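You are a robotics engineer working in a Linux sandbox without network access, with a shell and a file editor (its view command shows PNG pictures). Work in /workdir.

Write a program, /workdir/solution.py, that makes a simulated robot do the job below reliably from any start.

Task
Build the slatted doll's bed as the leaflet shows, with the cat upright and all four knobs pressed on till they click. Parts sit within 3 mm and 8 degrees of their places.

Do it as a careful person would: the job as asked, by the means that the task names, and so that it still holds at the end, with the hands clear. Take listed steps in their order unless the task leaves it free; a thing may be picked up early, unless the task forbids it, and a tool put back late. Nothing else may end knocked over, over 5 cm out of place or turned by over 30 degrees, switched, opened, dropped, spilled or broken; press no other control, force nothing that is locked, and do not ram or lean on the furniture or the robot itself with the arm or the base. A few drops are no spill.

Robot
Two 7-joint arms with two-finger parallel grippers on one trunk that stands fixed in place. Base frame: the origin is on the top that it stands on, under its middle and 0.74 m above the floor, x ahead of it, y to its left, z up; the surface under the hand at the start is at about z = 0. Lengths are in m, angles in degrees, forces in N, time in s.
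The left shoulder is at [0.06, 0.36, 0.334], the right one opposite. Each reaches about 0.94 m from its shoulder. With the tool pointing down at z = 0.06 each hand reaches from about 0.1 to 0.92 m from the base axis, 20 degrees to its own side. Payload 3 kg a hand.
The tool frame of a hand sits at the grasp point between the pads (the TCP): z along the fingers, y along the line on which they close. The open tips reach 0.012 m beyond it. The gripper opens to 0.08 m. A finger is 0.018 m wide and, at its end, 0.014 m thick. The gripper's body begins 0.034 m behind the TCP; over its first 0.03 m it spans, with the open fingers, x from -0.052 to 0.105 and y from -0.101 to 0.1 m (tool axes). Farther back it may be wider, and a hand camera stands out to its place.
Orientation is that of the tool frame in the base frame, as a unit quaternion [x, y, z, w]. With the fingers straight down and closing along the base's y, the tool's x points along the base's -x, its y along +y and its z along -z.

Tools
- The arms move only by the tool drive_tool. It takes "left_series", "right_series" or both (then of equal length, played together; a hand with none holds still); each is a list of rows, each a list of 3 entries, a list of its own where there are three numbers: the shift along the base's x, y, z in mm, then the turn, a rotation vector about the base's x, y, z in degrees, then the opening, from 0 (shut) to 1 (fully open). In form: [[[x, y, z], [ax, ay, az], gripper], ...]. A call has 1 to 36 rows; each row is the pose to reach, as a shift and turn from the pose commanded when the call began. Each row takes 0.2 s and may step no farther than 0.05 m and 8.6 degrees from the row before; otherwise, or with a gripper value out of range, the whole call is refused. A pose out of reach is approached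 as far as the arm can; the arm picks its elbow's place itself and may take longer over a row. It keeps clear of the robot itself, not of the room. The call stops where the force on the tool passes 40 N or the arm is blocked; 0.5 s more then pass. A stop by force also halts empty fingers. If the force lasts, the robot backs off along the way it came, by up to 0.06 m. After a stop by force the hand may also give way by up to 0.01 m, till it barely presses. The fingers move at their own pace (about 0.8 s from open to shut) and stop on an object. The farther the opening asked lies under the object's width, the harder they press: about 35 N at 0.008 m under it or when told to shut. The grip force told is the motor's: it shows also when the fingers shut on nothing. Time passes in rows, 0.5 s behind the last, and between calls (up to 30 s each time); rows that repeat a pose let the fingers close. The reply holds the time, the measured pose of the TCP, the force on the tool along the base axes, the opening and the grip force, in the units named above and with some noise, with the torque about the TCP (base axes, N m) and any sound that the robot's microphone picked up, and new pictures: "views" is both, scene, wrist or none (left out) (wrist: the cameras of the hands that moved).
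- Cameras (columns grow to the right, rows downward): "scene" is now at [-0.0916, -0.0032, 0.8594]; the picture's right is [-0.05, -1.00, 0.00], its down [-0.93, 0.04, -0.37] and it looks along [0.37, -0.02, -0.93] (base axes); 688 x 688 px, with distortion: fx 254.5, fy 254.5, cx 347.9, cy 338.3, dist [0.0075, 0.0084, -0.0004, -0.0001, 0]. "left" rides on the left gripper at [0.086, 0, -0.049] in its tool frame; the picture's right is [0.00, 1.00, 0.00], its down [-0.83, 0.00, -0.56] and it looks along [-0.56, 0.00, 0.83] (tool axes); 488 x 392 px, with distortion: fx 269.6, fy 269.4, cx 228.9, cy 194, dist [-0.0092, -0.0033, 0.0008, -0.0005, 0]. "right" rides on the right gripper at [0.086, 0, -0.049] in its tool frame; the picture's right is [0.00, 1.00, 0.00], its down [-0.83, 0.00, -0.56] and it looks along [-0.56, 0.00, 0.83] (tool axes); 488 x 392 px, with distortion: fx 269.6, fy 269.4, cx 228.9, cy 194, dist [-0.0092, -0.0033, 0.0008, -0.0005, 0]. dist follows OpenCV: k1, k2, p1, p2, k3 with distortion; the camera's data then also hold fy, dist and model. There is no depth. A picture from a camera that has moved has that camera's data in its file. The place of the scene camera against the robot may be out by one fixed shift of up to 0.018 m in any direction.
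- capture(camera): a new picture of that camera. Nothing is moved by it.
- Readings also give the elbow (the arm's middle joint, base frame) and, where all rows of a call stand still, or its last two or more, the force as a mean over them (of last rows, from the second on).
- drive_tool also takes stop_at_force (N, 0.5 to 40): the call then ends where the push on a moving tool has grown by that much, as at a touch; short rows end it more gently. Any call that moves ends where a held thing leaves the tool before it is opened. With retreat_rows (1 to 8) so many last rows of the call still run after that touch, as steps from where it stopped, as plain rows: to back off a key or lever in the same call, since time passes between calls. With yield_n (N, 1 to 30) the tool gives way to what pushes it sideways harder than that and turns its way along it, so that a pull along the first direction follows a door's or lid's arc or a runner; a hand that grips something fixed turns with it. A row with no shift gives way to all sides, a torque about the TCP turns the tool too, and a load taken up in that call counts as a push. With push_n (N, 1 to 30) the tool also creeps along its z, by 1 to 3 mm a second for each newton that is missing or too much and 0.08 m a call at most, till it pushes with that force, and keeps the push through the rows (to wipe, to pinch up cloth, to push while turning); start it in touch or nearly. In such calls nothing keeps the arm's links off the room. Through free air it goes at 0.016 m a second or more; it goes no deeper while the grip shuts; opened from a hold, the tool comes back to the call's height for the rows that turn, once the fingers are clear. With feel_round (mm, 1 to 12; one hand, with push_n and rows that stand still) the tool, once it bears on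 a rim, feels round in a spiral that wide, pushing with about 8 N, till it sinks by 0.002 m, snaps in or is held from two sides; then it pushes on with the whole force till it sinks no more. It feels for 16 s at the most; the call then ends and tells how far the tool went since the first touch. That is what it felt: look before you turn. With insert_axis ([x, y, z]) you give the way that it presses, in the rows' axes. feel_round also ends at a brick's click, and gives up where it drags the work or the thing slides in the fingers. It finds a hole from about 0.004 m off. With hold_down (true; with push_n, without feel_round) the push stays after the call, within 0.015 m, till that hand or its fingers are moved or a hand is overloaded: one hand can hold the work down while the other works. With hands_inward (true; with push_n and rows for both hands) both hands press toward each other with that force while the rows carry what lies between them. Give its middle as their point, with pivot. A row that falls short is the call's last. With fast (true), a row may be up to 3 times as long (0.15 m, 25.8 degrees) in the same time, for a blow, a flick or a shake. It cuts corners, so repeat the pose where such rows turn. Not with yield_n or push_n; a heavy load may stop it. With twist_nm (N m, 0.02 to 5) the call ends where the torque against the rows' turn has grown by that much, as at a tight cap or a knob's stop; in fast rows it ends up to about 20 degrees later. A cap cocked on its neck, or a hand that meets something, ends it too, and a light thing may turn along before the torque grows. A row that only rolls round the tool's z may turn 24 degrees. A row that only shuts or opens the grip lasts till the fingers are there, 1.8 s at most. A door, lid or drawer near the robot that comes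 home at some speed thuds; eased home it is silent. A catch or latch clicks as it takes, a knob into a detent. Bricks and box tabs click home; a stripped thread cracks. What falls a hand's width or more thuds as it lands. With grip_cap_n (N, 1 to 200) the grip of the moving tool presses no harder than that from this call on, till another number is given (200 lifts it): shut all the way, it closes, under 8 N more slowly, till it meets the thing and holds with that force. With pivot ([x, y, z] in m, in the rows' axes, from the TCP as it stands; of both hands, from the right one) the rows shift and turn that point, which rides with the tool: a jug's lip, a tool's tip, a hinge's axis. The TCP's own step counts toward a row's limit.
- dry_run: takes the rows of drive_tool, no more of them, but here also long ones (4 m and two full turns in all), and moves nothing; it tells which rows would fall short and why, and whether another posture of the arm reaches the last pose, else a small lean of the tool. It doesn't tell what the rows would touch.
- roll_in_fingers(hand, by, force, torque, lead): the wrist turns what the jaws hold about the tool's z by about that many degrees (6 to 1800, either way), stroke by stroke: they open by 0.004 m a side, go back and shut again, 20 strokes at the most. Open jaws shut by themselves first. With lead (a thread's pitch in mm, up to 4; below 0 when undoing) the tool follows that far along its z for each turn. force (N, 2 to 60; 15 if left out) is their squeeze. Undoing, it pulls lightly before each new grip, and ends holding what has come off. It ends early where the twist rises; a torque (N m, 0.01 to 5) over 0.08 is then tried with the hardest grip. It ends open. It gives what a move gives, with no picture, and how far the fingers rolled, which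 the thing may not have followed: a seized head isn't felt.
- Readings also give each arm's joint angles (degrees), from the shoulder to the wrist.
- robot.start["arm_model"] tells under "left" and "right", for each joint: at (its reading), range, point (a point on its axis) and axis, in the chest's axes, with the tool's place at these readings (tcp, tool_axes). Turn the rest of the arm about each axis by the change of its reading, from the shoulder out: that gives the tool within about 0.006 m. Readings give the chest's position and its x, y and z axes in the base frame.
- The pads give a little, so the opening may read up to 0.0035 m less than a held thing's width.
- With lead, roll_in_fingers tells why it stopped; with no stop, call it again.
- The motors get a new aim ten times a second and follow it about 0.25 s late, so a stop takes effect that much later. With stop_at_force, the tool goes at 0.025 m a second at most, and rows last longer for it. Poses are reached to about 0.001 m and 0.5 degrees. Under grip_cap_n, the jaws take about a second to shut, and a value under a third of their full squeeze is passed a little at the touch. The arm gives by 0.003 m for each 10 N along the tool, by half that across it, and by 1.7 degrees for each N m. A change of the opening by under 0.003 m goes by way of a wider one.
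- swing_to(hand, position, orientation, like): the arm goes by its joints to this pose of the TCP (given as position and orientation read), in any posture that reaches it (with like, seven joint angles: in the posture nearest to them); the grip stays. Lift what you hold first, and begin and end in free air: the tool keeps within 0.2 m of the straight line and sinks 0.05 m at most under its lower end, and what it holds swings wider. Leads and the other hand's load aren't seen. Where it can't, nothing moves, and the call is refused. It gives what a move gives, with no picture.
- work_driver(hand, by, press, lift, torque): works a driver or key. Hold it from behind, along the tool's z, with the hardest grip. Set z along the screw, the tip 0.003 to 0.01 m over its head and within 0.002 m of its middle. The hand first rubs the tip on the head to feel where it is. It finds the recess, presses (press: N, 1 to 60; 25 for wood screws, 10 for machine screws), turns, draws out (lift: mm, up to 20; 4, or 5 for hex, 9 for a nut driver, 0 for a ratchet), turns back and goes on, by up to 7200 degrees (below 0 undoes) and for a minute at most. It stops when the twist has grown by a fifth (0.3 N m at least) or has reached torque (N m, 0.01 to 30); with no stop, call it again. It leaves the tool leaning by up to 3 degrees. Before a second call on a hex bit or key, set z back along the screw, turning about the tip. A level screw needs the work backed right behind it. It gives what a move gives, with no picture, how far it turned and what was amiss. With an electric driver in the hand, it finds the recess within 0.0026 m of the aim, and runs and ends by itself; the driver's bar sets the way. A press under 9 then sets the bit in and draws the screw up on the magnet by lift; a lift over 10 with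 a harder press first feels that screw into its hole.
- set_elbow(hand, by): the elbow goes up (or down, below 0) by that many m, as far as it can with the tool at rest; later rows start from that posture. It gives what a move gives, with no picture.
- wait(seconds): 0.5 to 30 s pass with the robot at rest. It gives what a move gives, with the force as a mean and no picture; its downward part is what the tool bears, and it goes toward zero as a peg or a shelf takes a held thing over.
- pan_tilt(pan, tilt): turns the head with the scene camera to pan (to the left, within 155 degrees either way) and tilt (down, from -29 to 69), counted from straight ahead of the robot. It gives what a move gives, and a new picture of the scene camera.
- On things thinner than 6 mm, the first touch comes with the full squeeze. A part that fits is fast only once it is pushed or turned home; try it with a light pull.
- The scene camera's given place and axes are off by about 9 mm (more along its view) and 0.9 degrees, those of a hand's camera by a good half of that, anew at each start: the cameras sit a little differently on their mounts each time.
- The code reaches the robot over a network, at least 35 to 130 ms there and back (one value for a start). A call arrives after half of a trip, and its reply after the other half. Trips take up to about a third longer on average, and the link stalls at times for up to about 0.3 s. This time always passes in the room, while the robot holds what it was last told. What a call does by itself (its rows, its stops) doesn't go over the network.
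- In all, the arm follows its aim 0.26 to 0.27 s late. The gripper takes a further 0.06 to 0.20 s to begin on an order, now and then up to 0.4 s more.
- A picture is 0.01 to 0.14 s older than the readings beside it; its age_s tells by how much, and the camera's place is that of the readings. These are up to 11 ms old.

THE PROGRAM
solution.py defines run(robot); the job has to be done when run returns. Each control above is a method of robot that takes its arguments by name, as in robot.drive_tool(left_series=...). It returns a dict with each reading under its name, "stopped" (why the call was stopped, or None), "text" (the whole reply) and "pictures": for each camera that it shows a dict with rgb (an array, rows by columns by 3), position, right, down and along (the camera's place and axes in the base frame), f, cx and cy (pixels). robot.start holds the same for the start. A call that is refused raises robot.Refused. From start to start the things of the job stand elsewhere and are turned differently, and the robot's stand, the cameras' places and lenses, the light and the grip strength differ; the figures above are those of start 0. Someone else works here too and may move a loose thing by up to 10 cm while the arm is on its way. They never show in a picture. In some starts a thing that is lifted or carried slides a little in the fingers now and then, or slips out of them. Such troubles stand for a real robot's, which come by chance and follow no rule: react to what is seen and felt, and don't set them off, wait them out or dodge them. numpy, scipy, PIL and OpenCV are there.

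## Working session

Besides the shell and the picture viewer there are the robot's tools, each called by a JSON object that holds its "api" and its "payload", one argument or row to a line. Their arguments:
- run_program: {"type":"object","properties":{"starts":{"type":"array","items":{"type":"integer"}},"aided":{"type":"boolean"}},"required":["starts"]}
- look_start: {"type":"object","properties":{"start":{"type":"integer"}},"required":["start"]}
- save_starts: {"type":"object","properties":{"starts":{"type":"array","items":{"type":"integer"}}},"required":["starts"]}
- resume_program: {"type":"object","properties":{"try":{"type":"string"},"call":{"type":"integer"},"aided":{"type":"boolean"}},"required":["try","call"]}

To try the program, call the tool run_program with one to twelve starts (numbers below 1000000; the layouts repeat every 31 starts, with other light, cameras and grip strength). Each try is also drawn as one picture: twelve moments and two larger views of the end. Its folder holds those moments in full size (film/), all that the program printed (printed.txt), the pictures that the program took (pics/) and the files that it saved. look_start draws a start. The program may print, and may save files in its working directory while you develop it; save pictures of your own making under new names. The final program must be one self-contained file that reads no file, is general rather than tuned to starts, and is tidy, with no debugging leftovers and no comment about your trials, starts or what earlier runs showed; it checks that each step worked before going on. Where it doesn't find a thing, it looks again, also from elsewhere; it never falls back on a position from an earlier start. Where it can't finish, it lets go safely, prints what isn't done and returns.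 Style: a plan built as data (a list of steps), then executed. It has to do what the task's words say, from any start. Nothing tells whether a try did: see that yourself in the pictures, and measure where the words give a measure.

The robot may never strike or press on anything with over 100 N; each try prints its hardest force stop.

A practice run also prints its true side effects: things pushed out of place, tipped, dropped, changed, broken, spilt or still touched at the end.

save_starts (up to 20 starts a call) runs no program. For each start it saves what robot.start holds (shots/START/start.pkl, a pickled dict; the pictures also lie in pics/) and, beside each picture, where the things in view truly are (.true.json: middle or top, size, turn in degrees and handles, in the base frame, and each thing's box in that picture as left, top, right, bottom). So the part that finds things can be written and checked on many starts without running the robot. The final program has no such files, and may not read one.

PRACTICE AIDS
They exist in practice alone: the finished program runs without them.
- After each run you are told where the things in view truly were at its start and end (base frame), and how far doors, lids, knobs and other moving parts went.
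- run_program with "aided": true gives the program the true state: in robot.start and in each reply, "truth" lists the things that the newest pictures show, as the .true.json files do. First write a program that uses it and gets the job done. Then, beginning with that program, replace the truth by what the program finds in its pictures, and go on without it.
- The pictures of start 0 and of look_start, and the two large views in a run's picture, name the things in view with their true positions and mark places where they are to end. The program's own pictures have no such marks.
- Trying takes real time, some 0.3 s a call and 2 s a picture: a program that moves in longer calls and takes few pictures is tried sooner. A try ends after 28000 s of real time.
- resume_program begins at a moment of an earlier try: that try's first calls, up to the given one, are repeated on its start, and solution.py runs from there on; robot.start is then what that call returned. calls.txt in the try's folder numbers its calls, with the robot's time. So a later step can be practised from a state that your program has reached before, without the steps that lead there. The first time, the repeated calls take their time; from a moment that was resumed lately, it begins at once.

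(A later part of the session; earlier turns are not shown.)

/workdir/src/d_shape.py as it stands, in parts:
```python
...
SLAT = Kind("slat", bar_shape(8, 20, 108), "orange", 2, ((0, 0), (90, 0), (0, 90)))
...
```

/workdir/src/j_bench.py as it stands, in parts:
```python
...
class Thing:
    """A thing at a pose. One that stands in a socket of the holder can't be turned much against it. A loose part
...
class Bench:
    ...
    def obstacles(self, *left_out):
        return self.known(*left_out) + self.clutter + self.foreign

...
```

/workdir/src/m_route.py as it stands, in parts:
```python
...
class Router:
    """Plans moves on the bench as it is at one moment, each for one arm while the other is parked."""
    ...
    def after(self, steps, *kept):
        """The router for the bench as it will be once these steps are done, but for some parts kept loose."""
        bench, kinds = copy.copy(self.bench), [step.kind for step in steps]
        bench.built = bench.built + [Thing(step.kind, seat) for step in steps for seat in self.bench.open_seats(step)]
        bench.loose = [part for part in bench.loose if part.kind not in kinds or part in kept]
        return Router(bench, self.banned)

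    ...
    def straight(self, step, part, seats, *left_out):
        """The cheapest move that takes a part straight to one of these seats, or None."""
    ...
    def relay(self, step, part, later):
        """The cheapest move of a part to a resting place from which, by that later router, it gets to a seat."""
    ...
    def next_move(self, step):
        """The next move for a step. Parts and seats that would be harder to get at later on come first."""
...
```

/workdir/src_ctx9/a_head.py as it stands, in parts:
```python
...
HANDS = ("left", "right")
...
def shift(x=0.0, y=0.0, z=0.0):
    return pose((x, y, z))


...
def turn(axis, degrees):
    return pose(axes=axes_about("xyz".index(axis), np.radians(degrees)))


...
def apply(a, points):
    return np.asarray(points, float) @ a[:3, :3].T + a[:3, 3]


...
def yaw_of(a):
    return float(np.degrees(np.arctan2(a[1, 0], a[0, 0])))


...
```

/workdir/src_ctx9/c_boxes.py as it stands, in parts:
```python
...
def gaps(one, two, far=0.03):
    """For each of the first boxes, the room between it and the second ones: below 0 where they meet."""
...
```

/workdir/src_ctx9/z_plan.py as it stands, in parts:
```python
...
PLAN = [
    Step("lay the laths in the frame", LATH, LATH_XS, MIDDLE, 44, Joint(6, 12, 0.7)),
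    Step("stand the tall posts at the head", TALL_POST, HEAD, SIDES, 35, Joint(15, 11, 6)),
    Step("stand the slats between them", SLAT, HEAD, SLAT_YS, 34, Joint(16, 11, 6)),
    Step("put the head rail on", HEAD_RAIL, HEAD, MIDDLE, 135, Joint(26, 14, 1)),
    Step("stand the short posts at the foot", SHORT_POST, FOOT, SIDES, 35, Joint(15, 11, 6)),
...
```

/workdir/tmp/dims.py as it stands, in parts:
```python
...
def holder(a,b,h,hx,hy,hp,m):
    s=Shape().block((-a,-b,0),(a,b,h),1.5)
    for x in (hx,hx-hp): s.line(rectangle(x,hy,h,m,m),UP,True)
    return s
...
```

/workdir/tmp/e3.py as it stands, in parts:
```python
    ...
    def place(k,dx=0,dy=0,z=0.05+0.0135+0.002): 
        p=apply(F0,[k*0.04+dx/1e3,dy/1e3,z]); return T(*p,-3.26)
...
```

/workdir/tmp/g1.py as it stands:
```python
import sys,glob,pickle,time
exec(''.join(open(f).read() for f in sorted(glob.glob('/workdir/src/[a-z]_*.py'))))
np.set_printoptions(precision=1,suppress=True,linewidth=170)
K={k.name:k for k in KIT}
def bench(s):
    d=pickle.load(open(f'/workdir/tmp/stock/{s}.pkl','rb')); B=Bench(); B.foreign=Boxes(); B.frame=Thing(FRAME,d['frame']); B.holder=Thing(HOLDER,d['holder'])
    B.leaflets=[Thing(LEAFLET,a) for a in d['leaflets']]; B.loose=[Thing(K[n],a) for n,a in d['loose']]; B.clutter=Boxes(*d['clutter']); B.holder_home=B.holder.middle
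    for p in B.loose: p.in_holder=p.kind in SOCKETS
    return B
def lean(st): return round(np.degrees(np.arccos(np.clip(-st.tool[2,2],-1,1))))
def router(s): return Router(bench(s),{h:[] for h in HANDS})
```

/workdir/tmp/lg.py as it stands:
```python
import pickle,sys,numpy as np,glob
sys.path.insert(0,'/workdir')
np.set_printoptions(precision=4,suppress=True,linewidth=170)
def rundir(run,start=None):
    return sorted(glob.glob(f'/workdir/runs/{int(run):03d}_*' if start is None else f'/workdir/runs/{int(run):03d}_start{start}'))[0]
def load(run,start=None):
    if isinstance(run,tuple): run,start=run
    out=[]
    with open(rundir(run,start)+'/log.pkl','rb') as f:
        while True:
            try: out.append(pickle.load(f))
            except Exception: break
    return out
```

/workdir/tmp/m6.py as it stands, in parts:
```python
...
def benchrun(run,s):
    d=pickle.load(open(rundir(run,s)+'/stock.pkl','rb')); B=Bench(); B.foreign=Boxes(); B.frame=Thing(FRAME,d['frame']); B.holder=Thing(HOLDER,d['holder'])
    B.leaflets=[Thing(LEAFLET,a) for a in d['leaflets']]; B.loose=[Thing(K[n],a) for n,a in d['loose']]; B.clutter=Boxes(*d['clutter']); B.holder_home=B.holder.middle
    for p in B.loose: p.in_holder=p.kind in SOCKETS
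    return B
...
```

```bash
cd /workdir && cat src/a_head.py src/f_reach.py
```

```text
"""Builds the slatted doll's bed with two arms, guided by the hand cameras and the force readings."""
import contextlib
import copy
import functools
import itertools
import re

import cv2
import numpy as np
from scipy import ndimage
from scipy.optimize import least_squares
from scipy.spatial.transform import Rotation

HANDS = ("left", "right")
OTHER = {"left": "right", "right": "left"}
MM = 0.001
VERBOSE = 0  #DEV
def note(*words, end="\n"):  #DEV
    with open("log.txt", "a") as f: print(*words, end=end, file=f)  #DEV


class Trouble(Exception):
    """A step did not go as planned."""


# ---------------------------------------------------------------- poses (4 x 4 matrices)

def pose(position=(0, 0, 0), axes=np.eye(3)):
    out = np.eye(4)
    out[:3, :3], out[:3, 3] = axes, position
    return out


def shift(x=0.0, y=0.0, z=0.0):
    return pose((x, y, z))


def axes_about(axis, radians):
    """Rotation matrices about axis 0, 1 or 2, for one angle or an array of them."""
    radians = np.asarray(radians, float)
    i, j = (axis + 1) % 3, (axis + 2) % 3
    out = np.zeros(radians.shape + (3, 3))
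    out[..., axis, axis] = 1
    out[..., i, i] = out[..., j, j] = np.cos(radians)
    out[..., j, i] = np.sin(radians)
    out[..., i, j] = -out[..., j, i]
    return out


def turn(axis, degrees):
    return pose(axes=axes_about("xyz".index(axis), np.radians(degrees)))


def twist(values):
    """The pose for a shift (m) and a rotation vector (radians)."""
    return pose(values[:3], cv2.Rodrigues(np.array(values[3:6], float))[0])


def inverse(a):
    return pose(-a[:3, :3].T @ a[:3, 3], a[:3, :3].T)


def apply(a, points):
    return np.asarray(points, float) @ a[:3, :3].T + a[:3, 3]


def unit(vectors):
    vectors = np.asarray(vectors, float)
    return vectors / np.maximum(np.linalg.norm(vectors, axis=-1, keepdims=True), 1e-12)


def difference(a, b):
    """The shift (m) and the rotation vector (degrees), in base axes, that take pose a to pose b."""
    return b[:3, 3] - a[:3, 3], Rotation.from_matrix(b[:3, :3] @ a[:3, :3].T).as_rotvec(degrees=True)


def apart(a, b):
    """Distance (m) and angle (degrees) between two poses."""
    return tuple(float(np.linalg.norm(v)) for v in difference(a, b))


def between(a, b, share):
    step, spin = difference(a, b)
    return pose(a[:3, 3] + share * step, Rotation.from_rotvec(share * spin, degrees=True).as_matrix() @ a[:3, :3])


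def yaw_of(a):
    return float(np.degrees(np.arctan2(a[1, 0], a[0, 0])))


def wrap(degrees, period=360.0):
    return (degrees + period / 2) % period - period / 2


DOWN = turn("y", 180)


# ---------------------------------------------------------------- where an arm can be, and its ways

PARKED = np.array([0.0, -30, -62, 112, -25, 78, -45])
ARM_MARGIN, BODY_MARGIN, TRAVEL_MARGIN = 0.012, 0.010, 0.015
LINK_MARGIN, OTHER_ARM_MARGIN, PEDESTAL_MARGIN = 0.024, 0.015, 0.03
OWN_MARGINS = ((0, 4, 0.03), (0, 6, 0.025), (2, 6, 0.01))
LEAST_REACH, CROWDED = 0.246, 0.25


def from_shoulder(hand, tools):
    """How far the wrist is from a shoulder, for tool poses."""
    wrists = tools[..., :3, 3] - WRIST_TO_TOOL[2] * tools[..., :3, 2]
    return np.linalg.norm(wrists - SHOULDER[hand], axis=-1)


def parked_boxes(hand):
    return arm_boxes(hand, PARKED) + hand_boxes(0.08).moved(tool_pose(hand, PARKED))


class Arm:
    """One arm among obstacles, with the jaws at some opening and perhaps a load (boxes in the tool's axes)."""

    def __init__(self, hand, things, other_arm, opening=0.08, load=Boxes()):
        self.hand, self.things, self.opening, self.load = hand, things + TABLE, opening, load
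        self.foreign = MAST + other_arm
        self.body = MAST + other_arm.grown(OTHER_ARM_MARGIN) + PEDESTALS.grown(PEDESTAL_MARGIN)

    def hand_room(self, tools):
        """For tool poses, the least room from the hand and its load to the things and to the robot's body."""
        tools = np.reshape(tools, (-1, 4, 4))
        tips, palm = finger_boxes(self.opening) + self.load, PALM + WRIST.grown(0.004)
        return (room_at(tools, tips + palm, self.things),
                np.minimum(room_at(tools, palm, self.body), room_at(tools, tips, self.foreign + PEDESTALS)))

    def links_room(self, joints):
        """For rows of joint angles, the least room that the links have beyond their margins."""
        poses = link_poses(self.hand, joints)
        rooms = [from_shoulder(self.hand, poses[:, 6]) - LEAST_REACH]
        around = self.things.grown(ARM_MARGIN) + self.foreign.grown(LINK_MARGIN)
        for k, link in LINKS[self.hand].items():
            others = around if k < 4 else around + PEDESTALS.grown(ARM_MARGIN)
            rooms.append(room_at(poses[:, k], link, others, 0.001))
        for k, j, margin in OWN_MARGINS:
            link = LINKS[self.hand].get(j, PALM + WRIST)
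            rooms.append(room_at(np.linalg.inv(poses[:, k]) @ poses[:, j], link, LINKS[self.hand][k].grown(margin), 0.001))
        return np.min(rooms, 0)

    def posture(self, tool, near=None, limit=12.0):
        """The easiest free posture for a tool pose and its strain; with near, one that is also close to that."""
        rows = postures(self.hand, tool, 3.0)
        costs = strain(rows) + (0 if near is None else (((rows - near) / 25) ** 2).sum(1))
        order = np.argsort(costs)[:(costs < limit).sum()]
        for some in (order[:1], order[1:40:3]):
            free = some[self.links_room(rows[some]) > 0] if len(some) else some
            if len(free):
                return rows[free[0]], float(costs[free[0]])
        return None, np.inf

    def column(self, tool, joints, rise):
        """Postures along a straight shift of the tool, 3 cm apart at most, or None where the arm can't follow."""
        rows = [joints]
        count = int(np.ceil(np.linalg.norm(rise) / 0.03))
        for k in range(1, count + 1):
            rows.append(self.posture(shift(*np.multiply(rise, k / count)) @ tool, rows[-1], 26.0)[0])
            if rows[-1] is None or np.abs(rows[-1] - rows[-2]).max() > 25:
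                return None
        return rows

    def clear(self, start, end, growth=0.1):
        """Whether the even turn of all joints from one posture to another is free. Where an end has less room than
        the margins ask for, the room has to grow on the way from there."""
        rows = np.linspace(start, end, int(np.abs(end - start) @ [0.8, 0.8, 0.5, 0.5, 0.3, 0.3, 0.15] / 1.2) + 3)
        tools = link_poses(self.hand, rows)[:, 6]
        gone = np.append(0, np.linalg.norm(np.diff(tools[:, :3, 3], axis=0), axis=1).cumsum())

        def enough(room):
            least = np.minimum(room[0] + growth * gone, room[-1] + growth * (gone[-1] - gone))
            return (room >= np.minimum(0, least - 0.002)).all()

        things, body = self.hand_room(tools)
        return enough(things - TRAVEL_MARGIN) and enough(body - BODY_MARGIN) and enough(self.links_room(rows))

    def room(self, joints):
        """The least room that a posture leaves beyond the margins for travel."""
        things, body = self.hand_room(tool_pose(self.hand, joints))
        return min(things[0] - TRAVEL_MARGIN, body[0] - BODY_MARGIN, self.links_room(joints)[0])

    def ladder(self, joints):
        """Postures that take the tool up from a posture in steps, as far as the arm gets."""
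        rungs, tool = [joints], tool_pose(self.hand, joints)
        out = unit((tool[:3, 3] - SHOULDER[self.hand]) * [1, 1, 0])
        steps = ((0 * out, 0.06), (0.04 * out, 0.06), (-0.04 * out, 0.06), ((0.05, 0, 0), 0.03), (0 * out, 0.025),
                 (0.05 * out, 0.02), (-0.05 * out, 0.02))
        while tool[2, 3] < 0.42 and len(rungs) < 12:
            for aside, up in steps:
                higher = shift(*aside[:2], up) @ tool
                rung = self.posture(higher, rungs[-1], 45.0)[0]
                if (rung is not None and self.room(rung) > min(0, self.room(rungs[-1]) - 0.001)
                        and self.clear(rungs[-1], rung, 0.0)):
                    rungs, tool = rungs + [rung], higher
                    break
            else:
                break
        return rungs

    def way(self, start, end, random, roundabout=False):
        """Postures to swing through, from the one after start to end; None if no free way is found."""
        if not roundabout and self.clear(start, end):
            return [end]
        up, down = self.ladder(start), self.ladder(end)
        pairs = sorted(itertools.product(range(len(up)), range(len(down))), key=lambda p: sum(p) + max(p))
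        for i, j in pairs[1:] * (not roundabout):
            if self.clear(up[i], down[j]):
                return self.straightened(up[:i + 1] + down[j::-1])
        for attempt in range(150):
            i, j = random.integers(len(up)), random.integers(len(down))
            via = up[i] + random.uniform() * (down[j] - up[i])
            via += random.uniform(0, 0.7) * (np.array([via[0], -15, 0, 105, 0, 70, via[6]]) - via)
            via = np.clip(via + random.normal(size=7) * (8 + attempt / 6), JOINT_LOW + 10, JOINT_HIGH - 10)
            if self.room(via) > 0 and self.clear(up[i], via) and self.clear(via, down[j]):
                return self.straightened(up[:i + 1] + [via]) + self.straightened([via] + down[j::-1])
        return None

    def straightened(self, rows):
        out, i = [], 0
        while i < len(rows) - 1:
            i = next(j for j in range(len(rows) - 1, i, -1) if j == i + 1 or self.clear(rows[i], rows[j]))
            out.append(rows[i])
        return out


def camera_pose(target, distance, azimuth, lean):
    """The tool pose from which its camera looks at a point: toward the azimuth, leaning from straight down."""
    camera = shift(*target) @ turn("z", azimuth) @ turn("y", -lean) @ DOWN @ turn("z", 90) @ shift(z=-distance)
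    return camera @ inverse(MOUNT)
```

```bash
cd /workdir && cat > tmp/m9.py <<'EOF'
from m6 import *
np.set_printoptions(precision=3,suppress=True,linewidth=200)
B=benchrun(34,9330); R=Router(B,{h:[] for h in HANDS}).after(PLAN[:2]); B=R.bench; step=PLAN[2]
print('frame',B.frame.at[:3,3],yaw_of(B.frame.at),'holder',B.holder.at[:3,3],yaw_of(B.holder.at))
B.loose=[p for p in B.loose if p.kind is not SLAT]
B.built=B.built+[Thing(SLAT,s) for s in step.seats[1:]]
def show(m):
    if m is None: return None
    if isinstance(m,Drag): return ('drag',m.thing.kind.name,m.offset,m.cost)
    return (round(m.cost,1),'seat' if m.seat is not None else 'pluck' if m.target is None else ('rest',m.place.middle,m.place.at[2,:3]),m.source and (m.source.hand,lean(m.source)),m.target and lean(m.target))
for name,rest in (('edge',SLAT.rests[2]),('flat',SLAT.rests[1])):
  for xy in ((.36,-.05),):
    for yaw in (0,90):
        c=shift(*-apply(rest,SLAT.shape.middle)[:2])@rest
        p=Thing(SLAT,shift(*xy)@turn('z',yaw)@c); B.loose.append(p); R=Router(B,R.banned)
        t=time.time()
        print(name,yaw,'room',gaps(p.boxes,B.obstacles(p)).min().round(3),'straight',show(R.straight(step,p,step.seats[:1])),'relay',show(R.relay(step,p,R)),'next',show(R.next_move(step)),round(time.time()-t))
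        B.loose.remove(p)
EOF
cd tmp && timeout 550 python m9.py
```

```text
frame [0.315 0.07  0.   ] -90.01643529673791 holder [0.319 0.341 0.   ] -86.68501542117488
edge 0 room 0.004 straight None relay None next (np.float64(40.1), 'pluck', ('right', 0), None) 7
edge 90 room -0.014 straight None relay None next ('drag', 'frame', array([-0.028,  0.01 ,  0.   ]), np.float64(11.985637320064095)) 14
flat 0 room -0.008 straight None relay None next ('drag', 'frame', array([-0.023,  0.019,  0.   ]), np.float64(16.101735303901275)) 8
flat 90 room 0.004 straight None relay None next (np.float64(43.5), 'pluck', ('right', 0), None) 5
```

```bash
cd /workdir && grep -n -i "force\|stop" runs/034_start9311/log.txt | cut -c1-400 | head; cat tmp/tt.py; grep -n "force" runs/034_start9311/calls.txt | grep -v stop_at | head
```

```text
13:DRAG lath [ -9. -49.   0.] lath l 327 c8.9 seen 0.67 p0.91 s0.9 [0.6 1. ] seen 0.68 p0.87 s1.0 [-0.7  0.2] press [ 0.6  0.1 -0.8] slid [ -3.7 -19.5   0. ] [0.4 0.2 0.2] stopped in row 6 (left hand): the force on the tool passed its limit at 40 N (the readings are from after the stop); the commanded pose is now the measured one
# timeline by time: tt.py run start t0 t1
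from lg import *
L=load(int(sys.argv[1]),int(sys.argv[2])); a,b=map(float,sys.argv[3:5]); t=0
for i,(name,kw,r) in enumerate(L):
    t=r.get('t',t) if name not in('capture','dry_run') else t
    if a<=t<=b:
        h=kw.get('hand') or kw.get('camera') or ('left' if 'left_series' in kw else 'right')
        if 'refused' in r: print(i,'  REF',np.round(kw.get('position',0),3),np.round(kw.get('like',0)).astype(int))
        elif name=='dry_run': print(i,'  dry',r['text'][:6],r['text'][29:120]) if 'every row' not in r['text'] else 0
        elif name=='capture': print(i,'  pic')
        else: print(i,name[:2],h[0],r['t'],np.round(r[h+'_position'],3),np.round(r[h+'_joint angles']).astype(int),(r['stopped'] or '')[28:70])
```

```bash
cd /workdir/tmp && sed -n 1,22p ../runs/034_start9311/log.txt | cut -c1-300; python tt.py 34 9311 327 362; python - <<'EOF'
from lg import *
L=load(34,9311)
for i,(n,kw,r) in enumerate(L):
    if r.get('stopped') and '40 N' in r['stopped']:
        print(i,n,{k:v for k,v in kw.items()},r['text'])
EOF
```

```text
calibrated 0.96 8 87.7

DRAG holder [30.  0.  0.] tall post r 88 c10.0 seen 0.64 p0.89 s1.0 [-0.   0.2] seen 0.77 p0.77 s1.0 [-0.   0.3] w-0.7  slid [27.8  0.5 -0. ] [-4.5 -0.9  0.8] None
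DRAG holder [  3. -20.   0.] slat r 151 c9.5 seen 0.58 p0.56 s0.9 [-0.4  1. ] seen 0.77 p0.93 s0.9 [ 2.4 -0.9] w-0.4  slid [  3.8 -17.4   0. ] [-0.8  4.9  0.7] None
lath [-40.   0.] r 189 c3.1 seen 0.64 p0.91 s1.0 [ 1.  -0.1] seen 0.67 p0.93 s1.0 [ 1.2 -0.2] w-1.0  | frame 0.94 [ 0.3 -0.4] 0.02 hand 0.69/0.73 > [ 0.   0.2 -0.1] 
 CHECK frame 0.92 | 0.64 [-0.4 -0.9 -1.1] 1.6
lath [40.  0.] l 226 c0.4 seen 0.62 p0.87 s1.0 [-1.  -0.3] seen 0.70 p0.93 s1.0 [-0.4  0.6] w-1.3  | frame 0.95 [0.1 0.2] 0.03 hand 0.70/0.75 > [ 0.4  0.2 -0.3] 
 CHECK frame 0.95 | 0.64 [-0.2 -0.8 -0.8] 1.8 | 0.67 [ 0.3 -1.  -1.6] 2.2
lath [0. 0.] l 268 c1.5 seen 0.74 p0.93 s1.0 [ 0.6 -0.2] seen 0.60 p0.94 s1.0 [-2.  -0.5] w-1.1  | frame 0.92 [ 0.2 -0.2] 0.04 hand 0.75/0.66 > [-0.  -0.2  3.9] feel 5 [-0.3 -0.1  0.6] 
 CHECK frame 0.96 | 0.66 [-0.  -0.5 -1. ] 1.1 | 0.62 [ 0.5 -0.8 -1.9] 2.3 | 0.70 [-0.   0.2 -1.3] 1.6
lath [80.  0.] l 299 c2.3 seen 0.74 p0.90 s1.0 [ 0.2 -0.3] seen 0.65 p0.89 s1.0 [-0.5  0.1] w-1.2  | frame 0.95 [ 0.1 -0.1] 0.01 hand 0.73/0.75 > [0.1 0.1 0. ] 
 CHECK frame 0.93 | 0.65 [-0.1 -0.5 -0.7] 0.9 | 0.68 [ 0.4 -0.6 -1.5] 1.6 | 0.63 [-0.   0.2 -1.1] 1.2 | 0.70 [ 0.  -0.4 -1.4] 1.8
DRAG lath [ -9. -49.   0.] lath l 327 c8.9 seen 0.67 p0.91 s0.9 [0.6 1. ] seen 0.68 p0.87 s1.0 [-0.7  0.2] press [ 0.6  0.1 -0.8] slid [ -3.7 -19.5   0. ] [0.4 0.2 0.2] stopped in row 6 (left hand): the force on the tool passed its limit at 40 N (the readings are from after the stop); the commanded 
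lath rest l 402 c23.0 seen 0.82 p0.88 s1.0 [0.6 0.3] seen 0.73 p0.91 s0.9 [-0.7 -0.1] w-1.2  down [ 0.1 -0.1  0.4]
lath [-80.   0.] l 427 c7.3 seen 0.71 p0.84 s1.0 [0.3 0.5] seen 0.78 p0.89 s0.9 [ 1.7 -1.9] w-1.2  | frame 0.94 [0.1 0.2] 0.07 hand 0.66/0.78 > [ 0.1 -0.4  2.7] feel 6 [-0.7  1.6  0.2] 
 CHECK frame 0.98 | 0.71 [ 0.1 -0.4 -1.4] 1.6 | 0.69 [ 0.1 -0.7 -1.5] 1.9 | 0.66 [-0.   0.1 -1. ] 1.1 | 0.70 [-0.3 -0.6 -1.6] 1.8 | 0.60 [ 0.  -0.8 -1. ] 1.4
tall post [-117.  -72.] r 460 c0.4 seen 0.52 p0.89 s1.0 [-0.3 -0.1] seen 0.59 p0.76 s1.0 [ 0.1 -0. ] w-0.7  Fz -0.8 | frame 0.99 [ 0.1 -0.1] 0.01 hand 0.76/0.73 > [0.3 0.5 0.3] 
 CHECK frame 0.96 | 0.68 [-0.  -0.2  0.4] 0.4
tall post [-117.   72.] r 506 c1.0 seen 0.61 p0.76 s1.0 [ 0.1 -0.2] seen 0.63 p0.81 s1.0 [-0.2  0.4] w-0.9  Fz 0.3 | frame 0.98 [-0.5  0.4] 0.0 hand 0.64/0.68 > [0.1 0.3 0. ] 
 CHECK frame 0.97 | 0.64 [-0.1 -0.6 -0.1] 0.1 | 0.61 [-0.1  0.5  0.4] 0.5
slat [-117.   40.] r 542 c0.1 seen 0.79 p0.89 s0.9 [-0.2 -2.1] seen 0.76 p0.95 s0.9 [1.9 2. ] w-0.6  Fz 0.3 | frame 0.88 [0.1 0.2] 0.01 hand 0.41/0.81 > [-0.2 -0.3  0.3] 
 CHECK frame 0.93 | 0.65 [-0.  -0.2  0.2] 0.2
185 dr l 358.1 [0.344 0.03  0.159] [  33    3   15  143    7   44 -154] 
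186 sw l 359.9 [ 0.46  -0.014  0.089] [  18   24   20  137  -17    6 -187] 
187   pic
193 drive_tool {'left_series': [[[-0.8682408883346516, -4.924038765061041, 0.0], [0.0, 0.0, 0.0], 0.0], [[-1.7364817766693033, -9.848077530122081, 0.0], [0.0, 0.0, 0.0], 0.0], [[-2.6047226650039548, -14.77211629518312, 0.0], [0.0, 0.0, 0.0], 0.0], [[-3.4729635533386065, -19.696155060244163, 0.0], [0.0, 0.0, 0.0], 0.0], [[-4.341204441673258, -24.6201938253052, 0.0], [0.0, 0.0, 0.0], 0.0], [[-5.2094453300079095, -29.54423259036624, 0.0], [0.0, 0.0, 0.0], 0.0], [[-6.077686218342562, -34.46827135542728, 0.0], [0.0, 0.0, 0.0], 0.0], [[-6.945927106677213, -39.392310120488325, 0.0], [0.0, 0.0, 0.0], 0.0], [[-7.814167995011864, -44.31634888554936, 0.0], [0.0, 0.0, 0.0], 0.0], [[-8.682408883346517, -49.2403876506104, 0.0], [0.0, 0.0, 0.0], 0.0], [[-8.682408883346517, -49.2403876506104, 0.0], [0.0, 0.0, 0.0], 0.0]], 'push_n': 3, 'insert_axis': [0.0, 0.0, -1.0]} t: 374.1
left_position: [0.4667, -0.0483, 0.0233]
left_orientation: [-0.258, 0.966, 0.0, 0.0]
left_ft_force: [0.4, 0.2, 0.2]
left_ft_torque: [-0.02, 0.0, -0.01]
left_grip_width: 0.0
left_finger_force: 0.1
left_joint angles: [44.5, 35.5, 0.5, 119.4, -0.8, 25.0, 75.6]
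left_elbow: [0.2349, 0.1842, 0.5455]
right_position: [0.1928, -0.8606, 0.4625]
right_orientation: [0.092, 0.994, -0.031, 0.04]
right_ft_force: [-0.6, 0.9, 0.9]
right_ft_torque: [0.03, -0.04, 0.02]
right_grip_width: 0.036
right_finger_force: 0.1
right_joint angles: [0.5, -30.3, -62.1, 111.9, -25.4, 78.3, -44.7]
right_elbow: [-0.065, -0.4362, 0.6271]
left joints allow a turn about the tool's z of: [320.0, -80.0]
chest position: [-0.0, -0.0001, 0.3339]
chest axes: [[1.0, 0.0, 0.0], [0.0, 1.0, 0.0], [0.0, 0.0, 1.0]]
head pan, tilt: [7.1, 64.0]
stops so far: 1, the hardest at 40 N
stopped in row 6 (left hand): the force on the tool passed its limit at 40 N (the readings are from after the stop); the commanded pose is now the measured one
```

```bash
cd /workdir/tmp && python tt.py 34 9311 355 380; python - <<'EOF'
from lg import *
L=load(34,9311)
for i in range(188,197):
    n,kw,r=L[i]
    print(i,n,{k:(v if 'series' not in k else (len(v),np.round(v[-1][0],1))) for k,v in kw.items() if k not in('like','orientation')},r.get('left_position'),r.get('left_ft_force'),r.get('left_ft_torque'))
EOF
grep -h "DRAG lath\|DRAG head\|DRAG foot\|DRAG short\|DRAG slat\|DRAG panel" ../runs/*/log.txt | cut -c1-250; python - <<'EOF'
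from m6 import *
np.set_printoptions(precision=4,suppress=True)
B=benchrun(34,9311)
for p in B.loose: print(p.kind.name,p.middle,round(yaw_of(p.at),1))
print(B.frame.at[:3,3],yaw_of(B.frame.at))
EOF
```

```text
185 dr l 358.1 [0.344 0.03  0.159] [  33    3   15  143    7   44 -154] 
186 sw l 359.9 [ 0.46  -0.014  0.089] [  18   24   20  137  -17    6 -187] 
187   pic
188 sw l 367.0 [ 0.47  -0.03   0.124] [ 43  21   1 124   0  35  74] 
189 sw l 368.0 [ 0.47  -0.031  0.064] [ 43  29   1 123  -1  28  74] 
190   pic
191 sw l 368.9 [ 0.47  -0.029  0.036] [ 43  33   1 122  -1  25  74] 
192 dr l 372.5 [ 0.47  -0.029  0.023] [ 43  34   1 122  -1  24  74] ): the force on the tool changed by as muc
193 dr l 374.1 [ 0.467 -0.048  0.023] [ 44  36   0 119  -1  25  76] : the force on the tool passed its limit a
194 dr l 374.9 [ 0.467 -0.048  0.023] [ 44  36   0 119  -1  25  76] 
195 dr l 376.5 [ 0.468 -0.048  0.064] [ 44  30   1 121  -1  29  75] 
188 swing_to {'hand': 'left', 'position': [0.4695082523539059, -0.030385679296091338, 0.12400000000000008]} [0.4695, -0.0305, 0.1239] [-0.1, -0.8, 0.2] [0.02, -0.03, 0.02]
189 swing_to {'hand': 'left', 'position': [0.46950825235390603, -0.030385679296091185, 0.064]} [0.4699, -0.0308, 0.064] [-0.1, 0.3, 0.0] [-0.03, -0.03, -0.03]
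190 capture {'camera': 'left'} None None None
191 swing_to {'hand': 'left', 'position': [0.4698436097849925, -0.028944241038312293, 0.036000000000000004]} [0.4698, -0.0287, 0.0359] [0.1, 0.4, -0.9] [-0.01, -0.01, 0.01]
192 drive_tool {'left_series': (17, array([  0.,   0., -16.])), 'stop_at_force': 2} [0.4704, -0.0288, 0.0232] [-0.9, -0.3, 0.5] [0.02, -0.01, 0.0]
193 drive_tool {'left_series': (11, array([ -8.7, -49.2,   0. ])), 'push_n': 3, 'insert_axis': [0.0, 0.0, -1.0]} [0.4667, -0.0483, 0.0233] [0.4, 0.2, 0.2] [-0.02, 0.0, -0.01]
194 drive_tool {'left_series': (1, array([0., 0., 0.]))} [0.4666, -0.0483, 0.0232] [-0.5, 0.2, -0.7] [-0.04, -0.01, 0.01]
195 drive_tool {'left_series': (5, array([ 0. ,  0. , 40.8]))} [0.4677, -0.0478, 0.0643] [0.5, -0.2, 0.0] [0.01, -0.01, -0.01]
196 swing_to {'hand': 'left', 'position': [0.4838638020675663, -0.04844424103831255, 0.2595392906513475]} [0.4845, -0.0483, 0.2596] [-0.7, -1.2, 0.5] [-0.02, 0.0, -0.01]
DRAG lath [12.  0.  0.] lath r 228 c7.5 seen 0.68 p0.84 s1.0 [0.3 0.4] seen 0.71 p0.85 s0.5 [-0.6  0.6] press [-0.2 -0.  -0.8] slid [11.6  0.  -0. ] [-1.7  0.1  4. ] None
DRAG short post [25. 43.  0.] short post r 648 c17.8 seen 0.66 p0.78 s0.9 [0.5 1. ] seen 0.66 p0.86 s1.0 [-0.7 -1.2] press [ 0.1 -0.5  0.3] slid [24.9 43.9 -0. ] [-0.5 -0.5  4. ] None
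DRAG panel [50.  0.  0.] panel r 901 c31.9 seen 0.63 p0.86 s1.0 [0.9 3.8] seen 0.54 p0.86 s1.0 [-1.1 -1.2] press [ 0.2  0.6 -2.8] slid [50.1  0.   0. ] [-1.2 -0.9  3.6] None  gone ball knob 0.11 [0.393 0.308 0.017]
DRAG panel [ 47. -17.   0.] panel r 926 c32.2 seen 0.49 p0.88 s1.0 [-0.2 -0.7] seen 0.51 p0.86 s1.0 [-0.2  0.5] press [-0.1  0.6 -2.4] slid [ 47.5 -17.4  -0. ] [-0.7 -1.   3.5] None  gone ball knob 0.22 [0.434 0.25  0.017]
DRAG lath [-47.  17.   0.] lath l 312 c11.1 seen 0.53 p0.72 s1.0 [-0.2  0.1] seen 0.64 p0.91 s1.0 [0.  1.6] press [ 0.3  0.2 -0.4] slid [-46.8  17.   -0. ] [-0.1  0.2  3.3] None  gone lath 0.27 [ 0.422 -0.012  0.006]
DRAG lath [-13. -22.   0.] lath l 384 c6.8 seen 0.78 p0.82 s1.0 [ 0.6 -1.4] seen 0.71 p0.76 s1.0 [-0.2  0.6] press [ 0.7  0.  -0.5] slid [-13.5 -22.1  -0. ] [-0.2  1.2  3.6] None
DRAG lath [-38. -32.   0.] lath r 279 c10.1 seen 0.63 p0.68 s1.0 [0.1 0.2] seen 0.00 p0.00 s0.0 [0. 0.] press [ 0.8  0.4 -0.8] slid [-38.  -32.5  -0. ] [ 0.8 -0.2  2.8] None
DRAG short post [ 9. 49.  0.] short post r 600 c16.7 seen 0.68 p0.82 s1.0 [0.5 0.6] seen 0.58 p0.66 s1.0 [-0.6  0.5] press [0.3 0.2 0.4] slid [ 9.1 49.  -0. ] [ 0.6 -1.6  2.2] None
DRAG lath [ -9. -49.   0.] lath l 327 c8.9 seen 0.67 p0.91 s0.9 [0.6 1. ] seen 0.68 p0.87 s1.0 [-0.7  0.2] press [ 0.6  0.1 -0.8] slid [ -3.7 -19.5   0. ] [0.4 0.2 0.2] stopped in row 6 (left hand): the force on the tool passed its limit at 40 N (the
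DRAG lath [-4. 25.  0.] lath l 181 c12.9 seen 0.80 p0.87 s1.0 [0.2 1.9] seen 0.76 p0.92 s0.8 [ 0.2 -0.7] press [-0.3  0.3 -0.5] slid [-3.8 24.  -0. ] [-0.4 -0.9  2.9] None
DRAG lath [ -2. -12.   0.] lath l 248 c13.0 seen 0.66 p0.87 s1.0 [ 1.2 -0.1] seen 0.75 p0.91 s1.0 [-1.   0.5] press [ 0.9  0.4 -0.5] slid [ -2.7 -11.8  -0. ] [-0.6  1.2  2.7] None
DRAG lath [  9. -49.   0.] lath r 371 c10.9 seen 0.75 p0.87 s1.0 [0.8 0.1] seen 0.63 p0.89 s1.0 [-0.7 -0.2] press [ 0.2  0.3 -0.7] slid [  8.2 -49.4  -0. ] [0.2 0.1 3.3] None  gone lath 0.17 [0.264 0.15  0.006]
DRAG lath [ 61. -51.   0.] lath r 451 c23.8 seen 0.67 p0.90 s1.0 [-0.2  0.2] seen 0.62 p0.88 s1.0 [-0.5 -0.6] press [ 0.2 -0.4 -1.3] slid [ 60.7 -51.1  -0. ] [-0.5  0.1 -0.1] None  gone lath 0.04 [0.078 0.158 0.006]
DRAG lath [160. -58.   0.] lath r 635 c36.1 seen 0.50 p0.79 s1.0 [ 0.5 -0.7] seen 0.52 p0.92 s1.0 [-0.7 -1.1] press [ 0.2  0.2 -1. ] slid [159.8 -58.9  -0. ] [-1.1 -0.8  1.6] None  gone lath 0.01 [0.19  0.137 0.006]
DRAG lath [ 130. -109.    0.] lath r 705 c32.8 seen 0.51 p0.82 s1.0 [ 0.  -0.7] seen 0.52 p0.94 s1.0 [0.1 0.6] press [-0.6 -0.1 -0.8] slid [ 130.9 -109.9   -0. ] [ 0.5  0.1 -0.7] None  gone lath 0.05 [0.186 0.078 0.006]
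DRAG lath [  9. -49.   0.] lath r 780 c24.4 seen 0.67 p0.92 s1.0 [-0.2 -0.6] seen 0.63 p0.94 s0.8 [0.4 0.1] press [ 0.1 -0.1 -0.7] slid [  8.  -49.2  -0. ] [-0.8  1.3  3.4] None
DRAG lath [ -4. -25.   0.] lath r 510 c5.8 seen 0.67 p0.80 s1.0 [0.1 0.2] seen 0.65 p0.71 s1.0 [-0.2  0.4] press [ 0.3 -0.4 -0.6] slid [ -4.8 -24.2  -0. ] [-0.6  1.1  3.2] None
DRAG lath [12.  0.  0.] lath l 579 c4.7 seen 0.64 p0.82 s0.9 [-1.3 -0.7] seen 0.61 p0.70 s1.0 [1.4 0.6] press [-0.4  0.2 -0.7] slid [12.2  0.  -0. ] [-0.6  1.7  4.3] None
DRAG lath [-12.  22.   0.] lath l 558 c11.6 seen 0.51 p0.95 s1.0 [ 0.3 -0.2] seen 0.49 p0.90 s0.5 [ 0.6 -1. ] press [ 0.4 -0.3 -0.8] slid [-13.4  21.4   0. ] [ 0.2 -0.2  1. ] None
tall post [0.324  0.4415 0.0688] -83.1
tall post [0.3302 0.3897 0.0688] -83.1
slat [0.2627 0.4338 0.06  ] -83.1
slat [0.269  0.3823 0.06  ] -83.1
slat [0.2751 0.3311 0.06  ] -83.1
slat [0.2817 0.2794 0.06  ] -83.1
panel [0.2103 0.352  0.04  ] 6.8
head rail [ 0.4266 -0.2548  0.0081] 175.4
lath [ 0.4695 -0.0304  0.006 ] 12.6
lath [ 0.2596 -0.1554  0.006 ] 104.0
lath [ 0.2959 -0.2337  0.006 ] 86.0
lath [ 0.4064 -0.3712  0.006 ] 89.8
lath [ 0.3072 -0.309   0.006 ] 83.1
foot rail [ 0.5083 -0.2481  0.0081] 176.4
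short post [0.3804 0.4983 0.0428] -9.0
short post [0.2683 0.1986 0.0428] -6.9
flat knob [ 0.4102 -0.1058  0.0092] -0.0
flat knob [ 0.6308 -0.1471  0.0092] 0.0
ball knob [0.402 0.441 0.017] 0.0
ball knob [0.457  0.3361 0.017 ] 0.0
[0.2796 0.0499 0.    ] -16.031722830953555
```

```bash
cd /workdir && cat > tmp/m9.py <<'EOF'
from m6 import *
np.set_printoptions(precision=3,suppress=True,linewidth=200)
def show(m):
    if m is None: return None
    if isinstance(m,Drag): return ('drag',m.thing.kind.name,m.offset,m.cost)
    return (round(float(m.cost),1),'seat' if m.seat is not None else 'pluck' if m.target is None else ('rest',m.place.middle,m.place.at[2,:3].round(1)),m.source and (m.source.hand,lean(m.source)),m.target and lean(m.target))
if __name__=='__main__':
  B=benchrun(34,9330); R=Router(B,{h:[] for h in HANDS}).after(PLAN[:2]); B=R.bench; step=PLAN[2]
  B.loose=[p for p in B.loose if p.kind is not SLAT]
  built=B.built
  for k in (0,1):
   B.built=built+[Thing(SLAT,s) for i,s in enumerate(step.seats) if i!=k]
   for name,rest in (('edge',SLAT.rests[2]),('flat',SLAT.rests[1])):
    for xy in ((.33,-.16),):
     for yaw in (0,90):
        c=shift(*-apply(rest,SLAT.shape.middle)[:2])@rest
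        p=Thing(SLAT,shift(*xy)@turn('z',yaw)@c); B.loose.append(p); R=Router(B,R.banned)
        t=time.time()
        print(k,name,yaw,'room',gaps(p.boxes,B.obstacles(p)).min().round(3),'straight',show(R.straight(step,p,step.seats[k:k+1])),'relay',show(R.relay(step,p,R)),'next',show(R.next_move(step)),round(time.time()-t))
        B.loose.remove(p)
EOF
cd tmp && timeout 550 python m9.py
```

```text
0 edge 0 room 0.03 straight None relay (8.5, ('rest', array([ 0.34 , -0.15 ,  0.054]), array([0., 0., 1.])), ('left', 45), 45) next (13.5, ('rest', array([ 0.34 , -0.15 ,  0.054]), array([0., 0., 1.])), ('left', 45), 45) 2
0 edge 90 room 0.024 straight None relay (10.6, ('rest', array([ 0.34 , -0.15 ,  0.054]), array([0., 0., 1.])), ('left', 45), 45) next (15.6, ('rest', array([ 0.34 , -0.15 ,  0.054]), array([0., 0., 1.])), ('left', 45), 45) 2
0 flat 0 room 0.024 straight None relay None next (6.7, 'pluck', ('left', 0), None) 4
0 flat 90 room 0.03 straight None relay None next (3.4, 'pluck', ('left', 0), None) 3
1 edge 0 room 0.03 straight (12.9, 'seat', ('right', 45), 45) relay (8.5, ('rest', array([ 0.34 , -0.15 ,  0.054]), array([0., 0., 1.])), ('left', 45), 45) next (12.9, 'seat', ('right', 45), 45) 1
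1 edge 90 room 0.024 straight (9.4, 'seat', ('right', 45), 45) relay (10.6, ('rest', array([ 0.34 , -0.15 ,  0.054]), array([0., 0., 1.])), ('left', 45), 45) next (9.4, 'seat', ('right', 45), 45) 1
1 flat 0 room 0.024 straight None relay None next (6.7, 'pluck', ('left', 0), None) 3
1 flat 90 room 0.03 straight None relay None next (3.4, 'pluck', ('left', 0), None) 3
```

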